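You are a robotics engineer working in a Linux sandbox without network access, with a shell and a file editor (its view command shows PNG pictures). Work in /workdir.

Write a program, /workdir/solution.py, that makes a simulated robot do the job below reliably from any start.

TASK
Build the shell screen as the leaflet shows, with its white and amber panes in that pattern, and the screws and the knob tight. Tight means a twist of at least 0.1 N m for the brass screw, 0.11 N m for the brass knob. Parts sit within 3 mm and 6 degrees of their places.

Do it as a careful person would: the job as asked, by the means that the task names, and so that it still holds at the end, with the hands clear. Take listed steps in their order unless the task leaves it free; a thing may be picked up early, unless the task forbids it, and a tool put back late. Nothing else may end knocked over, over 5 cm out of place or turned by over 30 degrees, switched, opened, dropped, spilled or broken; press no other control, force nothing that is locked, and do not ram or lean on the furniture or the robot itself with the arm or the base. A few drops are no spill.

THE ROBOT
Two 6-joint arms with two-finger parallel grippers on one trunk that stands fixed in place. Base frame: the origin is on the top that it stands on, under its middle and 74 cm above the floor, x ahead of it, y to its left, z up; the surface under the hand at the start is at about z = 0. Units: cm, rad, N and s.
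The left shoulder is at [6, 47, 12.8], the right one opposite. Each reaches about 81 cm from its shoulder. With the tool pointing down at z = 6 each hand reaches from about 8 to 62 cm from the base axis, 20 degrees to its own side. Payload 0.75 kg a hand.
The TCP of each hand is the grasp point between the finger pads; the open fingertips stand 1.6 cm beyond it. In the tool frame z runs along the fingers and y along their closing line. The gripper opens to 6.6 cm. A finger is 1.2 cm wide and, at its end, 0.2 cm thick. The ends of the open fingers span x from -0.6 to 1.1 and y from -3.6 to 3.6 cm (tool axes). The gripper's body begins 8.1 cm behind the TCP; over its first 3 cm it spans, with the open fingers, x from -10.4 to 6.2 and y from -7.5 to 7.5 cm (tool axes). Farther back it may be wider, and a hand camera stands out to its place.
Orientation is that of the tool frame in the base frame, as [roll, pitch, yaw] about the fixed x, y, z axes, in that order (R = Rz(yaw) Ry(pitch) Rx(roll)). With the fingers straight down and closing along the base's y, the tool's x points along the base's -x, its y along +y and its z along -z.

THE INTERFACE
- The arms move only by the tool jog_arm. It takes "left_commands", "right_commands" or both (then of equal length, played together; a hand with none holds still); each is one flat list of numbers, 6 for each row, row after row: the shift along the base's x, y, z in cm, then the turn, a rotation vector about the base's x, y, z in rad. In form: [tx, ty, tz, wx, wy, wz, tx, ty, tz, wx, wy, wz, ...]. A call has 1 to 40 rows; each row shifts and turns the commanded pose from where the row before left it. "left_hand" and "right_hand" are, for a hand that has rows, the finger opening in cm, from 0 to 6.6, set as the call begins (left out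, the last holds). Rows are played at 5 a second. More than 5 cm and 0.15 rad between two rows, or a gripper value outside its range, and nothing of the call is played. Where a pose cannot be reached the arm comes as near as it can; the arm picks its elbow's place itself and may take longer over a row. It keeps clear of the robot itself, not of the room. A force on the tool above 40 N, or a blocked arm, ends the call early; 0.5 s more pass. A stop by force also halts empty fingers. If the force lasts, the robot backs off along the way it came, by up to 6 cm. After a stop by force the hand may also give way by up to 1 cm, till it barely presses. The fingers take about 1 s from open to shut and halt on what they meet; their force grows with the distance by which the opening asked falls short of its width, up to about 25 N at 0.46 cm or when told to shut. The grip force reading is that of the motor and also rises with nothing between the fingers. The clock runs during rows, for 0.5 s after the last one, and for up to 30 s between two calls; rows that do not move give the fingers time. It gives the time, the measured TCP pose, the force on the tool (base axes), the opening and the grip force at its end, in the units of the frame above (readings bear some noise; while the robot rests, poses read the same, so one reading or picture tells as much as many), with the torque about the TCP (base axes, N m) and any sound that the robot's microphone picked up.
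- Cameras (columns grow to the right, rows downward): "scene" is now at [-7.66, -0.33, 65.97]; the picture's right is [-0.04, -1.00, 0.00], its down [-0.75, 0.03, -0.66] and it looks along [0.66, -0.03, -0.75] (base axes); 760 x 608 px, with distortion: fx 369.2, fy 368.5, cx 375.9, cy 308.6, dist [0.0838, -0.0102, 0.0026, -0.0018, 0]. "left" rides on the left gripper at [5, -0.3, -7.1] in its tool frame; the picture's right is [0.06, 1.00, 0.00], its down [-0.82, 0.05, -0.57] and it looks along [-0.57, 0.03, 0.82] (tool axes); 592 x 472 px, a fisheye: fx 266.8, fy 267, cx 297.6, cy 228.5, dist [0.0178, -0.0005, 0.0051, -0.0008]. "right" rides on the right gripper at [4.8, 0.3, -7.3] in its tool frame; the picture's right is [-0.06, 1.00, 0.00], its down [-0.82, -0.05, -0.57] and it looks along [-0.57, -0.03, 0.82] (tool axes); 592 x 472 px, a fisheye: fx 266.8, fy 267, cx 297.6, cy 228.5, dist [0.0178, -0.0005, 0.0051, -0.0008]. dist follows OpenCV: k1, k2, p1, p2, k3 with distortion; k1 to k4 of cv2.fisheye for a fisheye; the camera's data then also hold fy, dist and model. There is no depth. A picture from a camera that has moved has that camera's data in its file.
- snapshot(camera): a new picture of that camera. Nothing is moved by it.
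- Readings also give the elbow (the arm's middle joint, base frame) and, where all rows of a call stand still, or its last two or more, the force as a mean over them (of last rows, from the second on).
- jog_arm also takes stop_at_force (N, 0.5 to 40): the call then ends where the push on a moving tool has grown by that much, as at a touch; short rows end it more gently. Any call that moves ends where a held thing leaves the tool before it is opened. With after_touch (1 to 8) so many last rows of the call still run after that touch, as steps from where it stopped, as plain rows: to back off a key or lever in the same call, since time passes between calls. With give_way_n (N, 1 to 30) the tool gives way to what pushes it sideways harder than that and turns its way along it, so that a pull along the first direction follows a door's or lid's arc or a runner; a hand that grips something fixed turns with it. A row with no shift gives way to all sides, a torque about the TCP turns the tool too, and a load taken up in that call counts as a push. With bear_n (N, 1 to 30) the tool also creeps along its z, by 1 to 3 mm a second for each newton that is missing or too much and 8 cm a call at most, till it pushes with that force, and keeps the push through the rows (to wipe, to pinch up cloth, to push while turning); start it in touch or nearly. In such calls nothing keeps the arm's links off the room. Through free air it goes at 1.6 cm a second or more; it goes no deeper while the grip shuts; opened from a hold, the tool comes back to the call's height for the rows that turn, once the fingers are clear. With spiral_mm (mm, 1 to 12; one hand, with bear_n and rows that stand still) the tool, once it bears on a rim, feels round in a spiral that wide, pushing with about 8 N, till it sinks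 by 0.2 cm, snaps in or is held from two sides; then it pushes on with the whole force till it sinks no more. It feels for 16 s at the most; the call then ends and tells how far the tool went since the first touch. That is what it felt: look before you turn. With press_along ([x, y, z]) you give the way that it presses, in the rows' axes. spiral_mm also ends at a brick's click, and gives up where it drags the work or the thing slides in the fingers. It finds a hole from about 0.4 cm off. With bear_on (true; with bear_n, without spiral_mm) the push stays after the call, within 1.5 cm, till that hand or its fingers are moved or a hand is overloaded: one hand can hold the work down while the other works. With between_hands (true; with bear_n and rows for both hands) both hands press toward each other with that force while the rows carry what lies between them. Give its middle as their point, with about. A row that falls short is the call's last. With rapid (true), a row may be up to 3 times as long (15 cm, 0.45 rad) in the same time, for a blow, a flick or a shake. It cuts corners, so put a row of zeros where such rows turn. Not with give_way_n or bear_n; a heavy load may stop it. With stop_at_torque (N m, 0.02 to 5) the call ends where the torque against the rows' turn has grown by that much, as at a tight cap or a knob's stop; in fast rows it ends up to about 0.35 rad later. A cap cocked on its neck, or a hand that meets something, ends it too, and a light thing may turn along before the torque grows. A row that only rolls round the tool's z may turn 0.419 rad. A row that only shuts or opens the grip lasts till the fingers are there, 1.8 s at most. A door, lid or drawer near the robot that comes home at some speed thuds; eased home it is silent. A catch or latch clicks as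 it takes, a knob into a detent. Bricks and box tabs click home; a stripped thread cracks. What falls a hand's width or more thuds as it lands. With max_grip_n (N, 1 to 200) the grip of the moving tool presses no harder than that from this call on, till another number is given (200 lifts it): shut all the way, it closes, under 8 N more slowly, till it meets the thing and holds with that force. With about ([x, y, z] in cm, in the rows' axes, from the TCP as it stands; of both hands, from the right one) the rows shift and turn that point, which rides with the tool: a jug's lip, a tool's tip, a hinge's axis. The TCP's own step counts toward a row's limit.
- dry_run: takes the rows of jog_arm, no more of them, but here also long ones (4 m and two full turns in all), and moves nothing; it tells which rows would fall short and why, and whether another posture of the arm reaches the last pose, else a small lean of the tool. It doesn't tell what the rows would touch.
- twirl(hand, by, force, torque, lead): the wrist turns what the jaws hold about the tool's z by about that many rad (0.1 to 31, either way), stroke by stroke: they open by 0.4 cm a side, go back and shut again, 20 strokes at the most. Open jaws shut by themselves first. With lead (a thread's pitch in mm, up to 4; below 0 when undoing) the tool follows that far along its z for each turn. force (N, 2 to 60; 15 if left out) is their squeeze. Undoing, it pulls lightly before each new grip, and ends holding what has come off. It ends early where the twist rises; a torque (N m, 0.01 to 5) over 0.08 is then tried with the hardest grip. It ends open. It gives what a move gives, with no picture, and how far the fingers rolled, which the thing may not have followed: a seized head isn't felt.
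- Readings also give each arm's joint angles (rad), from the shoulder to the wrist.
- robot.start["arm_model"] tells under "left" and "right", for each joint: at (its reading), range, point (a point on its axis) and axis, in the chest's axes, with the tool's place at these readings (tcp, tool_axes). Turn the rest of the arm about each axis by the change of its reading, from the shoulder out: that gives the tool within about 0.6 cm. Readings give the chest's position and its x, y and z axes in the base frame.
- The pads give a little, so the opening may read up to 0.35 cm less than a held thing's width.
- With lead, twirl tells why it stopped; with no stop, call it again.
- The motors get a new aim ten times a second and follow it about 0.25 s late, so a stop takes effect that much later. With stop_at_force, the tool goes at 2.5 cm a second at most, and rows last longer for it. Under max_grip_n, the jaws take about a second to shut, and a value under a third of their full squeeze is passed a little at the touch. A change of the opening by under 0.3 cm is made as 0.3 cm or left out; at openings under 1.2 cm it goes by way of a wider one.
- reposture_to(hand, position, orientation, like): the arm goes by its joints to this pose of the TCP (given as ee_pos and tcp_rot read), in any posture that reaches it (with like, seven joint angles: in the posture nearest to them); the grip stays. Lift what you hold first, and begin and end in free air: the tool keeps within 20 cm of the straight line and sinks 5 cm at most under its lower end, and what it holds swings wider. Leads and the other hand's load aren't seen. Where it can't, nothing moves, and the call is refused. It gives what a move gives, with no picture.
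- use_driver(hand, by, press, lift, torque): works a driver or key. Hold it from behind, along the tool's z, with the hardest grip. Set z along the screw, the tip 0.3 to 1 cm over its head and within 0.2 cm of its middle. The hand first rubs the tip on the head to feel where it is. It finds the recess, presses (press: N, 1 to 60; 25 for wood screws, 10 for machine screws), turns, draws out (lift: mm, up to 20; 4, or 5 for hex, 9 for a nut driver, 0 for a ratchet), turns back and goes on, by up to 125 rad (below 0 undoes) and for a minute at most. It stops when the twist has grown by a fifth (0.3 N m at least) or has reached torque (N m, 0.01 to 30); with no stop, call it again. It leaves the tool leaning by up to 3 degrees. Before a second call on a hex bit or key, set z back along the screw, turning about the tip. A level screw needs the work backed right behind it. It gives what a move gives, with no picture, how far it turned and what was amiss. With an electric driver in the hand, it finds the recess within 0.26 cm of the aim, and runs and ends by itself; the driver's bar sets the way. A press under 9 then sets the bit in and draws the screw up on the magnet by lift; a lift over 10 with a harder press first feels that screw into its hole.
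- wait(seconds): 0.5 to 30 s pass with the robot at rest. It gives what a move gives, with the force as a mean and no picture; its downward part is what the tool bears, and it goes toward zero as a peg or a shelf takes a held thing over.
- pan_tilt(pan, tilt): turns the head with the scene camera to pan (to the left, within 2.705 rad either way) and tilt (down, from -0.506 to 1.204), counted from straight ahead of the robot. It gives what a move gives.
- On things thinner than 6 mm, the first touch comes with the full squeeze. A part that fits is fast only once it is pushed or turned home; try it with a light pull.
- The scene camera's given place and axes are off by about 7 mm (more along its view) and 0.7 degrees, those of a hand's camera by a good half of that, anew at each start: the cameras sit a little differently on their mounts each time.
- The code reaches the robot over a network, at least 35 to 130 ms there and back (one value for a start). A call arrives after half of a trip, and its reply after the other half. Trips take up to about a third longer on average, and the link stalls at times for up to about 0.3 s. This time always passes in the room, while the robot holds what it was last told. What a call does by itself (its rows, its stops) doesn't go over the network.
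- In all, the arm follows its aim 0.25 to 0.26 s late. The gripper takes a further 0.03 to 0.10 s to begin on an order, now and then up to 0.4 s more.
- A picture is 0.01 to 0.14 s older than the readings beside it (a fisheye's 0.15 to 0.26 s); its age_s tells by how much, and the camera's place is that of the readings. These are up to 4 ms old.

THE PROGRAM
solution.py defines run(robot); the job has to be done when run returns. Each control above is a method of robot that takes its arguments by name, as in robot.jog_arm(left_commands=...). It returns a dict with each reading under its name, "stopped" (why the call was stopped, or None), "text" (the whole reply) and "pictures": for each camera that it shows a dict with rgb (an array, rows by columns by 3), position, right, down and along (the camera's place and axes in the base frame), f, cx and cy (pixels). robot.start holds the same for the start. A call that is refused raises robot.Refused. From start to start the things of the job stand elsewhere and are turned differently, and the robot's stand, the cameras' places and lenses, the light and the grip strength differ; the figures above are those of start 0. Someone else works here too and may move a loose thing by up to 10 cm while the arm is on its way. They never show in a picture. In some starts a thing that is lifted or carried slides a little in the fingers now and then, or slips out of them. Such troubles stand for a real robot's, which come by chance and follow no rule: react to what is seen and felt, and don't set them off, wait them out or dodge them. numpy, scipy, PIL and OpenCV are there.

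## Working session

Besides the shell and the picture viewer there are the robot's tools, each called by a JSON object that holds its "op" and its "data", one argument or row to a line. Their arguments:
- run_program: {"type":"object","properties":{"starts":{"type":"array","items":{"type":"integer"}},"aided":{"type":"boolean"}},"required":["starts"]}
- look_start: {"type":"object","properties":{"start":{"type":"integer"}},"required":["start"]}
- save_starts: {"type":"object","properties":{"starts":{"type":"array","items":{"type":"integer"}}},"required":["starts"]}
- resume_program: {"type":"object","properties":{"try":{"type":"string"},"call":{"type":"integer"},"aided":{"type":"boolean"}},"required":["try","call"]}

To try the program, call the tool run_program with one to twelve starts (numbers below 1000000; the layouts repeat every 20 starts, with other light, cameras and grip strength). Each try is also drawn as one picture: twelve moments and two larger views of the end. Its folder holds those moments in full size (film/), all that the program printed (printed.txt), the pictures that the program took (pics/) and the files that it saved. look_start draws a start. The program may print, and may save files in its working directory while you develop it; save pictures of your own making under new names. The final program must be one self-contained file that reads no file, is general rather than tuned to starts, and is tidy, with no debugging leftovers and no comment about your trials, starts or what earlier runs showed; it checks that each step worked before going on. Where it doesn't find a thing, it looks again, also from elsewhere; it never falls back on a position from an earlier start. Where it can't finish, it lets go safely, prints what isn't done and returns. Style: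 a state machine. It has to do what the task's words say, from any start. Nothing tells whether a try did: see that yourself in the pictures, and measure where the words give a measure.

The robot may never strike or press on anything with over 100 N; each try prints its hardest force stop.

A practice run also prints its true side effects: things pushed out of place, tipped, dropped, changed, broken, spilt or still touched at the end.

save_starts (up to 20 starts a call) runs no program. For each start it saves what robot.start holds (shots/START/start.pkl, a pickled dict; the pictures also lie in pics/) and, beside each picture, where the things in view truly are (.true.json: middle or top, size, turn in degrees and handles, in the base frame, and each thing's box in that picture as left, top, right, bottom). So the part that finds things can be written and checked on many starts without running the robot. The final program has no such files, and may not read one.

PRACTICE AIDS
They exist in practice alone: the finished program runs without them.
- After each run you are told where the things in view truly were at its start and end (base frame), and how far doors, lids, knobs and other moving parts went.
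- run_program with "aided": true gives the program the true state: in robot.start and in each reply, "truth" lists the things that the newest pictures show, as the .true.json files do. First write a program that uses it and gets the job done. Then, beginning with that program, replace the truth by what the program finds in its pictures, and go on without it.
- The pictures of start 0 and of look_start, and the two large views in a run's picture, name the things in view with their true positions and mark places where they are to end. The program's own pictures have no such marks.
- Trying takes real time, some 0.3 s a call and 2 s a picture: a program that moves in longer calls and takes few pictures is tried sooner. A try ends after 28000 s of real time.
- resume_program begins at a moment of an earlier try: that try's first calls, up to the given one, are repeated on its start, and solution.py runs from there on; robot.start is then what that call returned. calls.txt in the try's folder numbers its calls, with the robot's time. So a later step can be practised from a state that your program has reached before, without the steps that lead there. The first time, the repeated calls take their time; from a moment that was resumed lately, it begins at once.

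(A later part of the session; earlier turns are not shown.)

```bash
cd /workdir; cat src/c_arm.py
```

```text
# ---------------------------------------------------------------------------------------------
# Arms
# ---------------------------------------------------------------------------------------------

JOINTS = [0, 1, 3, 4, 5, 6]
WAIST, SHOULDER, ELBOW, FOREARM, WRIST, ROLL = range(6)
WIDE_OPEN = 6.6
FULL_GRIP = 200
ROLL_RANGE = 2.85


class Kinematics:
    """An arm's chain of joints, from the model that the robot gives."""

    LEAST_ELBOW = 0.33

    def __init__(self, model, chest):
        self.rest = np.array(model["at"])[JOINTS]
        self.limits = np.array(model["range"])[JOINTS] + [0.08, -0.08]
        self.limits[2, 0] = self.LEAST_ELBOW
        self.points = np.array(model["point"])[JOINTS] + chest
        axes = np.array(model["axis"])[JOINTS]
        self.axes = axes / np.linalg.norm(axes, axis=1, keepdims=True)
        self.tool = pose(*np.add(model["tcp"], chest))
        self.tool[:3, :3] = Rotation.from_matrix(np.transpose(model["tool_axes"])).as_matrix()

    def forward(self, joints):
        """The tool's pose, and the joints' twists in base axes as columns."""
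        chain, twists = np.eye(4), []
        turns = Rotation.from_rotvec(self.axes * (joints - self.rest)[:, None]).as_matrix()
        for point, axis, turn in zip(self.points, self.axes, turns):
            link = np.eye(4)
            link[:3, :3], link[:3, 3] = turn, point - turn @ point
            twists.append(np.r_[carry(chain, point), chain[:3, :3] @ axis])
            chain = chain @ link
        points, axes = np.hsplit(np.array(twists), 2)
        return chain @ self.tool, np.c_[np.cross(points, axes), axes].T

    def solve(self, goal, seed):
        """The joint angles near a seed that come closest to a pose."""
        joints, weights = np.array(seed, float), np.array([1, 1, 1, 20, 20, 20])
        for _ in range(40):
            tool, twists = self.forward(joints)
            miss = gap(goal, tool) * weights
            if np.abs(miss).max() < 1e-3:
                break
            jacobian = adjoint(pose(*-tool[:3, 3])) @ twists * weights[:, None]
            step = np.linalg.solve(jacobian.T @ jacobian + 0.05 * np.eye(6), jacobian.T @ miss)
            joints += step * min(1, 0.3 / np.abs(step).max())
        return joints

    def reaches(self, goal):
        joints = wrap(self.solve(goal, self.rest))
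        within = np.all((joints > self.limits[:, 0]) & (joints < self.limits[:, 1]))
        return within and np.abs(gap(goal, self.forward(joints)[0])).max() < 0.02


class Arm:
    """Moves one arm to true poses. It allows for the joints' offsets, sag and friction."""

    SLACK = np.array([0.6, 1.5, 1.5, 1, 1, 2]) * 1e-3
    LEARNING = 0.4

    def __init__(self, robot, side):
        start = robot.start
        self.robot, self.side = robot, side
        self.sign = 1 if side == "left" else -1
        self.shoulder = np.array([6, 47 * self.sign])
        self.chain = Kinematics(start["arm_model"][side], start["chest position"])
        self._read(start)
        self._guess_aim()
        self.offsets = np.zeros(6)
        self.mount = self.given_mount = inverse(self.tool) @ camera_pose(start["pictures"][side])

    def _read(self, reply):
        read = pose(*reply[f"{self.side}_ee_pos"])
        read[:3, :3] = Rotation.from_euler("xyz", reply[f"{self.side}_tcp_rot"]).as_matrix()
        self.joints = self.chain.solve(read, np.array(reply[f"{self.side}_joint angles"])[JOINTS])
        self.width = reply[f"{self.side}_gripper_width"]

    def _guess_aim(self):
        """Takes the arm to be commanded to stay where it is. The next move tells how true that was."""
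        self.aim = self.chain.forward(self.joints - self._sag_and_friction(self.joints)[0])[0]
        self.learning = 1

    @property
    def tool(self):
        """Where the tool truly is."""
        return self.chain.forward(self.joints + self.offsets)[0]

    def bearing(self, place):
        """The direction from the shoulder to a place."""
        return np.arctan2(*(place[:2, 3] - self.shoulder)[::-1])

    def leaning(self, goal, point=(0, 0, 0)):
        """A pose, leant outwards about a point of the tool as far as it takes to come within reach."""
        pivot = pose(*carry(goal, point), self.bearing(goal))
        leant = (pivot @ twist([0, 0, 0, 0, -lean, 0]) @ inverse(pivot) @ goal for lean in np.arange(0, 0.15, 0.015))
        return next(filter(self.chain.reaches, leant), goal)

    def _jog(self, aims, width=None, **options):
        """Plays aims, one a row. Tells why the robot stopped early, if it did."""
        rows = list(map(gap, aims, [self.aim, *aims]))
        if width is not None:
            options[f"{self.side}_hand"] = float(width)
        reply = self.robot.jog_arm(**{f"{self.side}_commands": np.ravel(rows).tolist()}, **options)
        self._read(reply)
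        self.aim = aims[-1]
        if reply["stopped"]:
            self._guess_aim()
        if "out of reach" in reply["text"]:
            self.learning = 1
            raise Trouble(f"the {self.side} arm fell short")
        return reply["stopped"]

    def _sag_and_friction(self, joints):
        """How far each joint hangs from its aim in a posture, and how far it trails when it moves."""
        lever = np.linalg.norm(self.chain.forward(joints)[0][:2, 3] - self.shoulder)
        return np.array([[0, 0.5 * lever, 12, 0, 0, 0], [2.2, 5 + 0.29 * lever, 5.2, 1.8, 3.7, 2.6]]) * 1e-3

    def _play(self, postures, width=None, touching=False):
        """Plays joint readings, one a row. At the end the lead is taken off, or the joints would creep on."""
        resting, joints, ways, aims = self.chain.solve(self.aim, self.joints), self.joints, np.zeros(6), []
        for posture in postures:
            moving = np.abs(posture - joints) > self.SLACK
            ways = np.where(moving, np.sign(posture - joints), ways)
            joints = np.where(moving, posture, joints)
            sag, friction = self._sag_and_friction(joints)
            resting = np.where(ways == 0, resting, joints - sag)
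            aims.append(resting + ways * friction)
        aims += [aims[-1]] * (3 if width is None else max(3, 5 - len(aims))) + [resting]
        aims = [self.aim] + [self.chain.forward(aim)[0] for aim in aims]
        rows = []
        for start, row in zip(aims, map(gap, aims[1:], aims)):
            parts = int(max(np.linalg.norm(row[:3]) / 4.8, np.linalg.norm(row[3:]) / 0.145)) + 1
            rows += [nudged(start, row * (part + 1) / parts) for part in range(parts)]
        for first in range(0, len(rows), 40):
            if why := self._jog(rows[first:first + 40], width):
                raise Trouble(f"the {self.side} arm was stopped: {why}")
        if not touching:
            self.aim = self.chain.forward(resting - self.learning * (joints - self.joints) * (ways != 0))[0]
            self.learning = self.LEARNING

    def follow(self, path, **options):
        """Plays true poses, one a row. The option touching says that something may hold the tool back."""
        postures = list(itertools.accumulate(path, lambda seed, goal: self.chain.solve(goal, seed),
                                             initial=self.joints + self.offsets))
        if np.abs(gap(path[-1], self.chain.forward(postures[-1])[0])).max() > 0.05:
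            raise Trouble(f"the {self.side} arm cannot reach that far")
        self._play(postures[1:] - self.offsets, **options)

    def _slopes(self, point):
        """Where a point of the tool is, and how each joint moves it."""
        tool, twists = self.chain.forward(self.joints + self.offsets)
        here = carry(tool, point)
        return here, (adjoint(pose(*-here)) @ twists)[:3]

    def line_up(self, point, target, height, tolerance=0.06):
        """Brings a point of the tool so high over a target that the shoulder alone lets it down there.

        The elbow, which sticks and slips the most, stays still.
        """
        for _ in range(8):
            here, slopes = self._slopes(point)
            change = np.zeros(6)
            change[[WAIST, SHOULDER, WRIST]] = np.linalg.solve(slopes[:, [WAIST, SHOULDER, WRIST]], target - here)
            change[SHOULDER] += height / slopes[2, SHOULDER]
            change *= np.linalg.norm(slopes * change, axis=0) > np.array([1, 4, 0, 0, 1, 0]) * tolerance
            if not change.any():
                break
            self._play([self.joints + change])

    def dip(self, depth):
        """Lets the tool down, or up, by the shoulder alone."""
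        change = np.eye(6)[SHOULDER] * -depth / self._slopes((0, 0, 0))[1][2, SHOULDER]
        self._play([self.joints + share * change for share in np.linspace(0.25, 1, 4)], touching=depth > 0)

    def _glide(self, start, goal, step):
        """Poses on the straight way to a goal, with a soft start and end. The wrist never winds up."""
        first, last = (np.r_[end[:3, 3], untwist(pose(yaw=-self.bearing(end)) @ end @ DOWNWARD)[3:]]
                       for end in (start, goal))
        turn = max(np.linalg.norm((last - first)[3:]), np.linalg.norm(gap(goal, start)[3:]))
        count = int(np.ceil(1.25 * max(np.linalg.norm((last - first)[:3]) / step, turn / 0.13) + 0.01))
        speeds = np.minimum(np.minimum(np.arange(1, count + 1), np.arange(count, 0, -1)), 1 + count / 5)
        for six in first + np.outer(np.cumsum(speeds) / speeds.sum(), last - first):
            yield pose(*six[:3], self.bearing(twist(six))) @ twist([0, 0, 0, *six[3:]]) @ DOWNWARD

    def move(self, *goals, step=3.0, **options):
        legs = zip((self.tool, *goals), goals)
        self.follow([target for start, goal in legs for target in self._glide(start, goal, step)], **options)

    def settle(self, goal, point=(0, 0, 0), sideways=0.08, upward=0.3):
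        """Nudges the tool until a point of it is this near to its place in the goal."""
        for _ in range(5):
            miss = carry(goal, point) - carry(self.tool, point)
            turn = np.linalg.norm(gap(goal, self.tool)[3:])
            if np.hypot(*miss[:2]) < sideways and abs(miss[2]) < upward and turn < 0.02:
                return
            self.move(goal, step=0.6)

    def grip(self, width, force=FULL_GRIP):
        self._jog([self.aim] * 7, width, max_grip_n=force)

    def roll(self, to, step, point=(0, 0, 0), **options):
        """Rolls the wrist to an angle, about a point of the tool. Tells whether a twist stopped it."""
        angles = np.linspace(0, to - self.joints[ROLL], min(40, int(abs(to - self.joints[ROLL]) / step) + 1) + 1)
        why = self._jog([self.aim @ pose(*point, angle) @ inverse(pose(*point)) for angle in angles[1:]], **options)
        if why and "torque" not in why and "left the tool" not in why:
            raise Trouble(f"the {self.side} arm was stopped: {why}")
        return bool(why) and "torque" in why

    def snapshot(self):
        picture = self.robot.snapshot(camera=self.side)["pictures"][self.side]
        self.joints = self.chain.solve(camera_pose(picture) @ inverse(self.given_mount), self.joints)
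        return View(picture, self.tool @ self.mount)

    def hide_fingers(self, view):
        for hull in FINGER_HULLS:
            for side in (1, -1):
                view.hide(carry(self.tool, (hull + [0, self.width / 2, 0]) * [1, side, 1]))

    def look(self):
        """A view from the hand, without its own fingers."""
        view = self.snapshot()
        self.hide_fingers(view)
        return view

    def fit_fingers(self, covariance):
        """Corrects the camera's place on the hand by the fingers' outline. Gives the doubt that is left."""
        view, tool = self.snapshot(), self.tool
        corners = [(FINGER_OUTLINE + [0, self.width / 2, 0]) * [1, side, 1] for side in (1, -1)]
        strewn = [(a + share * (b - a), side * (b - a) / np.linalg.norm(b - a))
                  for side, finger in zip((1, -1), corners)
                  for a, b, count in zip(finger, finger[1:], (14, 20, 10, 50))
                  for share in np.linspace(0.06, 0.94, count)]
        points, tangents = map(np.array, zip(*strewn))
        edges = Outline(points, tangents, view.across(tool, points, tangents)[1],
                        np.tile([BLACK, NOTHING], (len(points), 1)), np.zeros((len(points), 2)),
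                        np.ones(len(points), bool))
        rough = align_colours(view, list(silhouettes(view, edges, [BLACK])), tool, covariance)
        found = align_edges(view, edges, rough, tool, covariance)
        if found.score < 0.6:
            raise Trouble(f"the {self.side} camera does not make out its fingers")
        self.mount = inverse(found.pose) @ view.camera
        return found.covariance


class Calibration:
    """A Kalman filter over the arms' joint offsets, the three cameras' mounts and the frame's pose."""

    BLOCKS = {"left": 0, "right": 12, "scene": 24, "frame": 30}
    JOINT_ERRORS = np.array([0.025, 0.015, 0.02, 0.055, 0.04, 0.04])

    def __init__(self, robot, arms):
        self.robot, self.arms = robot, arms
        for arm in arms.values():
            arm.offsets, arm.mount = np.zeros(6), arm.given_mount
        self.head = camera_pose(robot.start["pictures"]["scene"])
        self.frame = np.eye(4)
        arm_doubt = spread(*self.JOINT_ERRORS, *np.zeros(6))
        self.doubt = block_diag(arm_doubt, arm_doubt, spread(0.5, 0.5, 0.8, 0.012, 0.012, 0.012), np.zeros((6, 6)))

    def _block(self, name, skip=0):
        return slice(self.BLOCKS[name] + skip, self.BLOCKS[name] + skip + 6)

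    def _reset(self, block, covariance):
        self.doubt[block, :] = self.doubt[:, block] = 0
        self.doubt[block, block] = covariance

    def set_mount(self, arm, covariance):
        """Takes over the doubt that the fit of an arm's fingers has left."""
        to_camera = adjoint(inverse(arm.mount))
        self._reset(self._block(arm.side, 6), to_camera @ covariance @ to_camera.T)

    def set_frame(self, place, shift, turn):
        """The frame stands flat on the table, within about this shift and turn of a place."""
        self.frame = pose(*place[:2, 3], 0, heading(place))
        self._reset(self._block("frame"), spread(shift, shift, 0.02, 0.001, 0.001, turn))

    def loosen_frame(self, shift, turn):
        """The frame may have been nudged by about this much."""
        self.doubt[self._block("frame"), self._block("frame")] += spread(shift, shift, 0, 0, 0, turn)

    def turn_frame_round(self):
        """Swaps the names of the frame's two like ends."""
        self.frame = self.frame @ HALF_TURN
        swap = block_diag(np.eye(self.BLOCKS["frame"]), adjoint(HALF_TURN))
        self.doubt = swap @ self.doubt @ swap.T

    def overview(self):
        return View(self.robot.snapshot(camera="scene")["pictures"]["scene"], self.head)

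    def sight_frame(self, view, shape, arm=None, others=(), least_score=0.6):
        """Fits the frame in a view of the head or of an arm. A good fit corrects everything."""
        effects = np.zeros((6, len(self.doubt)))
        if arm is None:
            effects[:, self._block("scene")] = adjoint(view.camera)
        else:
            joints = self._block(arm.side)
            self.doubt[joints, joints] += spread(*0.025 * self.JOINT_ERRORS)
            effects[:, joints] = arm.chain.forward(arm.joints + arm.offsets)[1]
            effects[:, self._block(arm.side, 6)] = adjoint(view.camera)
        effects = -adjoint(inverse(self.frame)) @ effects
        effects[:, self._block("frame")] = np.eye(6)
        prior = effects @ self.doubt @ effects.T + spread(0.01, 0.01, 0.01, 0.0005, 0.0005, 0.0005)
        found = fit(view, shape, self.frame, prior, others)
        if found.score < least_score:
            return False
        gain = self.doubt @ effects.T @ np.linalg.inv(prior)
        self.doubt -= gain @ (prior - found.covariance) @ gain.T
        seen = inverse(view.camera) @ found.pose
        for _ in range(3):
            self._correct(gain @ untwist(inverse(self.frame) @ view.camera @ seen))
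            view.camera = self.head if arm is None else arm.tool @ arm.mount
        return True

    def _correct(self, change):
        """Applies a change. The filter is linear, so a large one leaves some doubt behind."""
        for arm in self.arms.values():
            arm.offsets = arm.offsets + change[self._block(arm.side)]
            arm.mount = arm.mount @ twist(change[self._block(arm.side, 6)])
        self.head = self.head @ twist(change[self._block("scene")])
        self.frame = self.frame @ twist(change[self._block("frame")])
        self.doubt += spread(*0.08 * change)
```

```bash
cd /workdir; sed -n 1,340p src/d_job.py
```

```text
# ---------------------------------------------------------------------------------------------
# The parts and the leaflet's steps
# ---------------------------------------------------------------------------------------------

# What a search looks for, its model (none for the part itself), and the places on it for parts.
Stand = namedtuple("Stand", "footprint pieces places")
# grip: the hand's pose at the part's place. thickness: the part's size between the fingers.
# entry: the height of its foot where it first meets the screen. twist: N m at which turning ends.
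# lying: the pose of its model at its place.
Kind = namedtuple("Kind", "name side pieces stand grip thickness entry twist lying", defaults=[None, np.eye(4)])
Step = namedtuple("Step", "kind seat deed", defaults=["fit the"])

RAIL_FOOT = 16.15
RAIL_TOP = RAIL_FOOT + RAIL_HEIGHT
PAD_MIDDLE = 0.35
HANDLE_MIDDLE = 6.9

ON_RACK = Stand(Footprint(23.2, 7.85, 1.5, PINE), RACK, [pose(x, 0, 0, np.pi / 2) for x in range(-10, 11, 4)])
ON_HOLDER = Stand(Footprint(3.7, 4, 1.9, PINE), HOLDER, [pose(z=0.08), pose(z=0.08, yaw=np.pi / 2)])
ON_BLOCK = Stand(Footprint(6.6, 2.8, 0.9, PINE), BLOCK, [pose(-1.745), pose(1.745)])

GROOVED_POST = Kind("post", "left", POST, ON_HOLDER, hand(PAD_MIDDLE, 0, 14.7), 1.6, BASE_TOP)
WHITE_PANE = Kind("white pane", "left", pane(WHITE), ON_RACK, hand(PAD_MIDDLE, 0, 6.4), 0.25, POST_TOP)
AMBER_PANE = WHITE_PANE._replace(name="amber pane", pieces=pane(AMBER))
CROSS_BAR = Kind("cross bar", "right", BAR, Stand(Footprint(5.4, 1.4, 1.55, WOOD), [], [pose()]),
                 hand(PAD_MIDDLE, 0, 2.1), 1.15, POST_TOP)
TOP_RAIL = Kind("top rail", "right", RAIL, Stand(Footprint(24.1, 2.5, 1.7, WOOD), [], [pose()]),
                hand(PAD_MIDDLE, 0, 2.05), 2.5, POST_TOP)
BRASS_SCREW = Kind("screw", "right", SCREW, ON_BLOCK, hand(0.1, 0, 3.0), 1.08, RAIL_TOP, 0.05)
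BRASS_KNOB = Kind("knob", "right", KNOB, Stand(Footprint(2.4, 2.4, 2.0, BRASS), [], [pose()]),
                  hand(0.1, 0, 2.0), 2.56, RAIL_FOOT + STUD_TOP, 0.14)
SCREWDRIVER = Kind("screwdriver", "right", DRIVER, Stand(Footprint(5.4, 3.2, 3.0, HANDLE), [], [pose(), HALF_TURN]),
                   hand(-0.1, 0, 1.85, np.pi), 3.3, RAIL_TOP + SCREW_HEAD, 0.16,
                   twist([HANDLE_MIDDLE, 0, 1.0, 0, 0.09 - np.pi / 2, 0]))


def across_bays(kinds, height):
    return [Step(kind, pose(x, 0, height)) for kind, x in zip(kinds, (-BAY, 0, BAY))]


LEAFLET = [Step(GROOVED_POST, pose(x, 0, BASE_TOP - TENON)) for x in (-BAY / 2, BAY / 2)]
LEAFLET += across_bays([WHITE_PANE, AMBER_PANE, WHITE_PANE], 2.93)
LEAFLET += across_bays([CROSS_BAR] * 3, 8.98)
LEAFLET += across_bays([AMBER_PANE, WHITE_PANE, AMBER_PANE], 10.55)
LEAFLET += [Step(TOP_RAIL, pose(z=RAIL_FOOT))]
LEAFLET += [Step(BRASS_SCREW, pose(x, 0, RAIL_TOP - SHANK)) for x in (-SCREW_HOLE, SCREW_HOLE)]
LEAFLET += [Step(SCREWDRIVER, pose(x, 0, SCREWDRIVER.entry, np.pi), "tighten a screw with the")
            for x in (-SCREW_HOLE, SCREW_HOLE)]
LEAFLET += [Step(SCREWDRIVER, None, "put back the"), Step(BRASS_KNOB, pose(z=RAIL_TOP))]


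# ---------------------------------------------------------------------------------------------
# The job
# ---------------------------------------------------------------------------------------------

State = Enum("State", "CALIBRATE PARK FIND GRASP STAND_UP CARRY INSERT FASTEN TIGHTEN STOW CHECK "
                      "RECOVER GIVE_UP FINISH DONE")

PATIENCE = 5
CLEAR_HEIGHT = 23.0
LOWEST_IN_BAY = 13.2
PIVOT_GRIP = 12
STEEPEST_TILT = 1.45
AIM_SHIFTS = [(0, 0)] * 2 + [0.1 * direction(k * 2.4) for k in range(6)]

# Where the frame may stand for the left arm, the best first: its near post's x and y, and its yaw.
BERTHS = [(12.8, 0, 0.28), (12.8, 0, 0.24), (12.8, 0, 0.2), (12.8, 2, 0.08), (12.8, 3.3, 0)]


def tow_path(frame, post, goal):
    """Poses of the frame as its end post (at x = post) is drawn to a point and the other end trails.

    A long tow keeps some pull on the frame, which takes the trailing end away from the trays.
    """
    path, point, yaw = [frame], carry(frame, (post, 0, 0))[:2], heading(frame)
    outward = np.pi * (post < 0)
    while (distance := np.linalg.norm(goal - point)) > 0.05:
        off_axis = wrap(np.arctan2(*(goal - point)[::-1]) - yaw - outward)
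        if distance > 13:
            off_axis = np.clip(off_axis, -1.3, 1.3)
        point = point + min(0.8, distance) * direction(yaw + outward + off_axis)
        yaw += min(0.8, distance) * np.sin(off_axis) / (2 * END_POST)
        path.append(pose(*point, 0, yaw) @ pose(-post))
    return path


def swing_of(held):
    """The angle between a held screwdriver and the fingers."""
    return np.arctan2(-held[0, 2], -held[2, 2])


def swung(held, swing):
    """A held screwdriver's pose once it has pivoted between the pads to this angle."""
    return pose(z=0.2) @ twist([0, 0, 0, 0, swing - swing_of(held), 0]) @ pose(z=-0.2) @ held


class Job:
    """The state machine. Each state's method does its work and gives the next state.

    A setback leads by RECOVER and PARK to the stage that the present step has reached.
    """

    def __init__(self, robot):
        self.robot = robot
        self.arms = {side: Arm(robot, side) for side in ("left", "right")}
        self.world = Calibration(robot, self.arms)
        self.screen = Shape(FRAME)
        self.berths = {}
        self.done = 0
        self.stage = State.CALIBRATE
        self.setbacks = 0
        self.place = None
        self.stands = []
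        self.held = None
        self.driver_home = None

    def run(self, state=State.CALIBRATE):
        while state is not State.DONE:
            try:
                state = getattr(self, state.name.lower())()
            except (Trouble, self.robot.Refused) as trouble:
                print(f"{state.name}: {trouble}")
                self.setbacks += 1
                if state is State.GIVE_UP:
                    state = State.FINISH
                elif state is State.FINISH:
                    state = State.DONE
                else:
                    state = State.RECOVER if self.setbacks <= PATIENCE else State.GIVE_UP

    @property
    def step(self):
        return LEAFLET[min(self.done, len(LEAFLET) - 1)]

    @property
    def kind(self):
        return self.step.kind

    @property
    def arm(self):
        return self.arms[self.kind.side]

    @property
    def helper(self):
        return next(arm for arm in self.arms.values() if arm is not self.arm)

    @property
    def seat(self):
        return self.world.frame @ self.step.seat

    def reach_stage(self, stage):
        self.stage = stage
        return stage

    def count_step(self):
        """The present step is done: the model of the screen grows by its part."""
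        self.done += 1
        self.setbacks = 0
        built = [piece for step in LEAFLET[:self.done] if step.kind is not SCREWDRIVER
                 for piece in moved(step.kind.pieces, step.seat)]
        self.screen = Shape(FRAME + [piece for piece in built if piece[1] == WOOD],
                            [piece for piece in built if piece[1] != WOOD])
        self.stage = State.FIND

    # ----- Ways through the room

    def travel(self, arm, goal, height=CLEAR_HEIGHT, **options):
        """Up, across and down."""
        ends = [raised(end, max(0, height - end[2, 3])) for end in (arm.tool, goal)]
        arm.move(*map(arm.leaning, ends), goal, **options)

    def withdraw(self, arm):
        """Parks an arm, with what it holds, out of the other's way and out of the head's view."""
        rest, height = hand(22, 31 * arm.sign, 26, -0.6 * arm.sign), CLEAR_HEIGHT
        if arm is self.arm and self.held is not None:
            height = max(self.kind.entry + 1.6 + self.held[2, 3], 20)
            rest = hand(15, 20 * arm.sign, height)
        if np.linalg.norm(gap(rest, arm.tool)[:3]) > 2:
            self.travel(arm, rest, height)

    def surveys(self, arm, places):
        """Views of the table, each with the arm that took it: from the head, then from a hand."""
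        yield self.world.overview(), None
        for x, y in places:
            self.travel(arm, hand(x, y * arm.sign, 26, 0, 0.1), width=WIDE_OPEN)
            yield arm.look(), arm

    # ----- The frame

    def find_frame(self):
        last = self.world.frame
        for view, arm in self.surveys(self.helper, [(16, 8), (24, 14)]):
            for guess in [last, *search(view, Footprint(24.5, 9.2, 2.9, WOOD), 0, (8, 52, -24, 24), 2)]:
                turned = np.cos(heading(guess) - heading(last)) < 0
                self.world.set_frame(guess @ HALF_TURN if turned else guess, 0.5, 0.04)
                if self.world.sight_frame(view, self.screen, arm):
                    return
        self.world.set_frame(last, 0.5, 0.04)
        raise Trouble("the frame is not to be seen")

    def sight_frame(self, arm):
        if not self.world.sight_frame(arm.look(), self.screen, arm):
            raise Trouble("the frame is not where it was")

    def choose_berths(self, view):
        """For each arm, the best berth whose outer edge is bare table."""
        for corners, _ in FRAME:
            view.hide(carry(self.world.frame, corners))
        for arm in self.arms.values():
            berths = [pose(x, y * arm.sign, 0, yaw * arm.sign) @ pose(END_POST) for x, y, yaw in BERTHS]
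            edge = np.linspace((-4, 5.6 * arm.sign, 0), (12.8, 5.6 * arm.sign, 0), 30)
            pixels = view.project(np.array([carry(berth, edge) for berth in berths]))
            blocked = (view.shows(pixels) * (sample(likeness(view.rgb, TABLE), pixels) < 0.5)).sum(1)
            self.berths[arm.side] = berths[np.argmin(np.maximum(blocked, 1))]

    def calibrate(self):
        """Finds each camera's place on its hand, then the joints' offsets from views of the frame."""
        self.world = Calibration(self.robot, self.arms)
        for arm in self.arms.values():
            self.travel(arm, hand(10, 22 * arm.sign, 6, 0, -0.4))
            covariance = spread(0.35, 0.35, 0.35, 0.008, 0.008, 0.008)
            for width in (WIDE_OPEN, 2):
                arm.grip(width)
                covariance = arm.fit_fingers(covariance)
            self.world.set_mount(arm, covariance)
            self.withdraw(arm)
        self.find_frame()
        for arm in self.arms.values():
            frame = self.world.frame
            for turn, distance, tilt, height in ((0.5, 18, 0.45, 22), (0, 12, 0.1, 23), (-0.5, 18, 0.3, 27)):
                yaw = arm.bearing(frame) + turn * arm.sign
                arm.move(hand(*(frame[:2, 3] - distance * direction(yaw)), height, yaw, tilt), width=WIDE_OPEN)
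                self.sight_frame(arm)
            self.withdraw(arm)
        view = self.world.overview()
        if not self.world.sight_frame(view, self.screen):
            raise Trouble("the frame has moved")
        self.choose_berths(view)
        ends = carry(self.world.frame, [(-END_POST, 0, 0), (END_POST, 0, 0)])[:, :2]
        if np.linalg.norm(ends - BERTHS[0][:2], axis=1).argmin():
            self.world.turn_frame_round()
        self.stage = State.FIND
        return State.PARK

    def tow_reach(self, way, arm, *poses):
        """As much of the frame's way as an arm can go with all these poses (in the frame's axes) in reach."""
        return list(itertools.takewhile(lambda frame: all(arm.chain.reaches(frame @ each) for each in poses), way))

    def tow(self, post, goal):
        """Draws the end post at x = post towards a point, with the arm and the grip that get farthest."""
        railed = any(step.kind is TOP_RAIL for step in LEAFLET[:self.done])
        height, thickness = (RAIL_TOP + 0.1, TOP_RAIL.thickness) if railed else (POST_TOP - 2.3, 1.6)
        arms = [self.helper, self.arm] if self.held is None else [self.helper]
        plans = [(arm, hand(post, 0, height, 0, tilt), hand(post - 15 * tilt, 0, height + 5.5, 0, 1.6 * tilt))
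                 for tilt in (0, 0.15, 0.3) for arm in arms]
        way = tow_path(self.world.frame, post, goal)
        arm, grip, over = max(plans, key=lambda plan: len(self.tow_reach(way, *plan)))
        self.withdraw(self.helper if arm is self.arm else self.arm)
        self.travel(arm, self.world.frame @ over, height + 5.5, width=5)
        self.sight_frame(arm)
        way = [frame @ grip for frame in self.tow_reach(tow_path(self.world.frame, post, goal), arm, grip, over)]
        if not way:
            raise Trouble("the frame is out of reach")
        arm.move(raised(way[0], 1.5), way[0])
        arm.settle(way[0], sideways=0.15)
        arm.grip(0)
        if abs(arm.width - thickness) > 0.4:
            raise Trouble("the fingers missed the frame")
        arm.follow(way, touching=True)
        arm.move(pose(*0.7 * gap(way[-1], arm.tool)[:2]) @ way[-1], step=0.5, touching=True)
        self.world.set_frame(arm.tool @ inverse(grip), 0.6, 0.06)
        arm.grip(5)
        arm.move(self.world.frame @ over)
        self.sight_frame(arm)
        self.withdraw(arm)

    def park(self):
        """Brings the frame close, with its far end on the side of the arm that is to work."""
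        for tolerance in np.linspace(0.8, 2, 7) + (self.kind.twist is not None):
            ends = [carry(frame, [(-END_POST, 0, 0), (END_POST, 0, 0)])[:, :2]
                    for frame in (self.world.frame, self.berths[self.arm.side])]
            (near, far), (near_goal, far_goal) = ends
            far_goal = near + 2 * END_POST * (far_goal - near) / np.linalg.norm(far_goal - near)
            if np.linalg.norm(near - near_goal) > tolerance + 0.2:
                self.tow(-END_POST, near_goal)
            elif np.linalg.norm(far - far_goal) > tolerance:
                self.tow(END_POST, far_goal)
            else:
                return self.stage
        raise Trouble("the frame would not go where the arms reach it")

    # ----- Fetching a part

    def facing(self, place):
        """A part's place, turned as far as its shape allows towards a straight wrist."""
        off = wrap(heading(place @ self.kind.grip @ DOWNWARD) - self.arm.bearing(place))
        if self.kind is SCREWDRIVER:
            return place @ pose(yaw=np.clip(off, -ROLL_RANGE, ROLL_RANGE) - off)
        return place @ pose(yaw=(0 if self.kind.twist else wrap(2 * off) / 2) - off)

    def over_place(self, place, height=0.0):
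        """The hand's pose for a grasp of the part at a place, or that much over it."""
        return self.arm.leaning(raised(self.facing(place) @ self.kind.grip, height))

    def candidates(self, view):
        """Where a view shows parts of the wanted kind, each with its stand, in the order to take them."""
        stand, shape = self.kind.stand, Shape(moved(self.kind.pieces, self.kind.lying))
        for corners, _ in (slab(12.5, 5, 0, BASE_TOP), slab(12.1, 1.3, 0, 21)):
            view.hide(carry(self.world.frame, corners))
        area = (6, 56, *sorted((2 * self.arm.sign, 56 * self.arm.sign)))
        found = []
        for rough in search(view, stand.footprint, TRAY_FLOOR, area, 5):
            stands, covariance = [], spread(0.4, 0.4, 0.1, 0.01, 0.01, min(0.2, 1.2 / stand.footprint.length))
            if stand.pieces:
                rough = fit(view, Shape(stand.pieces), rough, spread(0.4, 0.4, 0.1, 0.01, 0.01, 0.06)).pose
                stands, covariance = [(Shape(stand.pieces), rough)], spread(0.2, 0.2, 0.05, 0.01, 0.01, 0.04)
            fits = [fit(view, shape, rough @ place, covariance, stands) for place in stand.places]
            found += [(each, stands) for each in fits if each.score > 0.4]
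        found.sort(key=lambda each: -each[0].score)
        if self.kind is GROOVED_POST:
            found.sort(key=lambda each: (each[0].score < 0.6, round(each[0].pose[0, 3] / 5)))
        return [(each.pose, stands) for each, stands in found[:4]]

    def sight_place(self, shift, turn):
        """Fits the stand and then the part from the hand over them. Tells whether the part is there."""
        view, rise = self.arm.look(), 0.2
        if self.stands:
            (shape, place), = self.stands
            found = fit(view, shape, place, spread(shift, shift, rise, 0.005, 0.005, 0.02))
            if found.score > 0.4:
                self.place, self.stands = found.pose @ inverse(place) @ self.place, [(shape, found.pose)]
                shift, rise = 0.2, 0.04
        found = fit(view, Shape(moved(self.kind.pieces, self.kind.lying)), self.place,
                    spread(shift, shift, rise, 0.01, 0.01, turn), self.stands)
        self.place = pose(*found.pose[:3, 3], heading(found.pose))
        return found.score > 0.5

    def find(self):
        for view, _ in self.surveys(self.arm, [(20, 30), (28, 38), (26, 20)]):
            for self.place, self.stands in self.candidates(view):
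```

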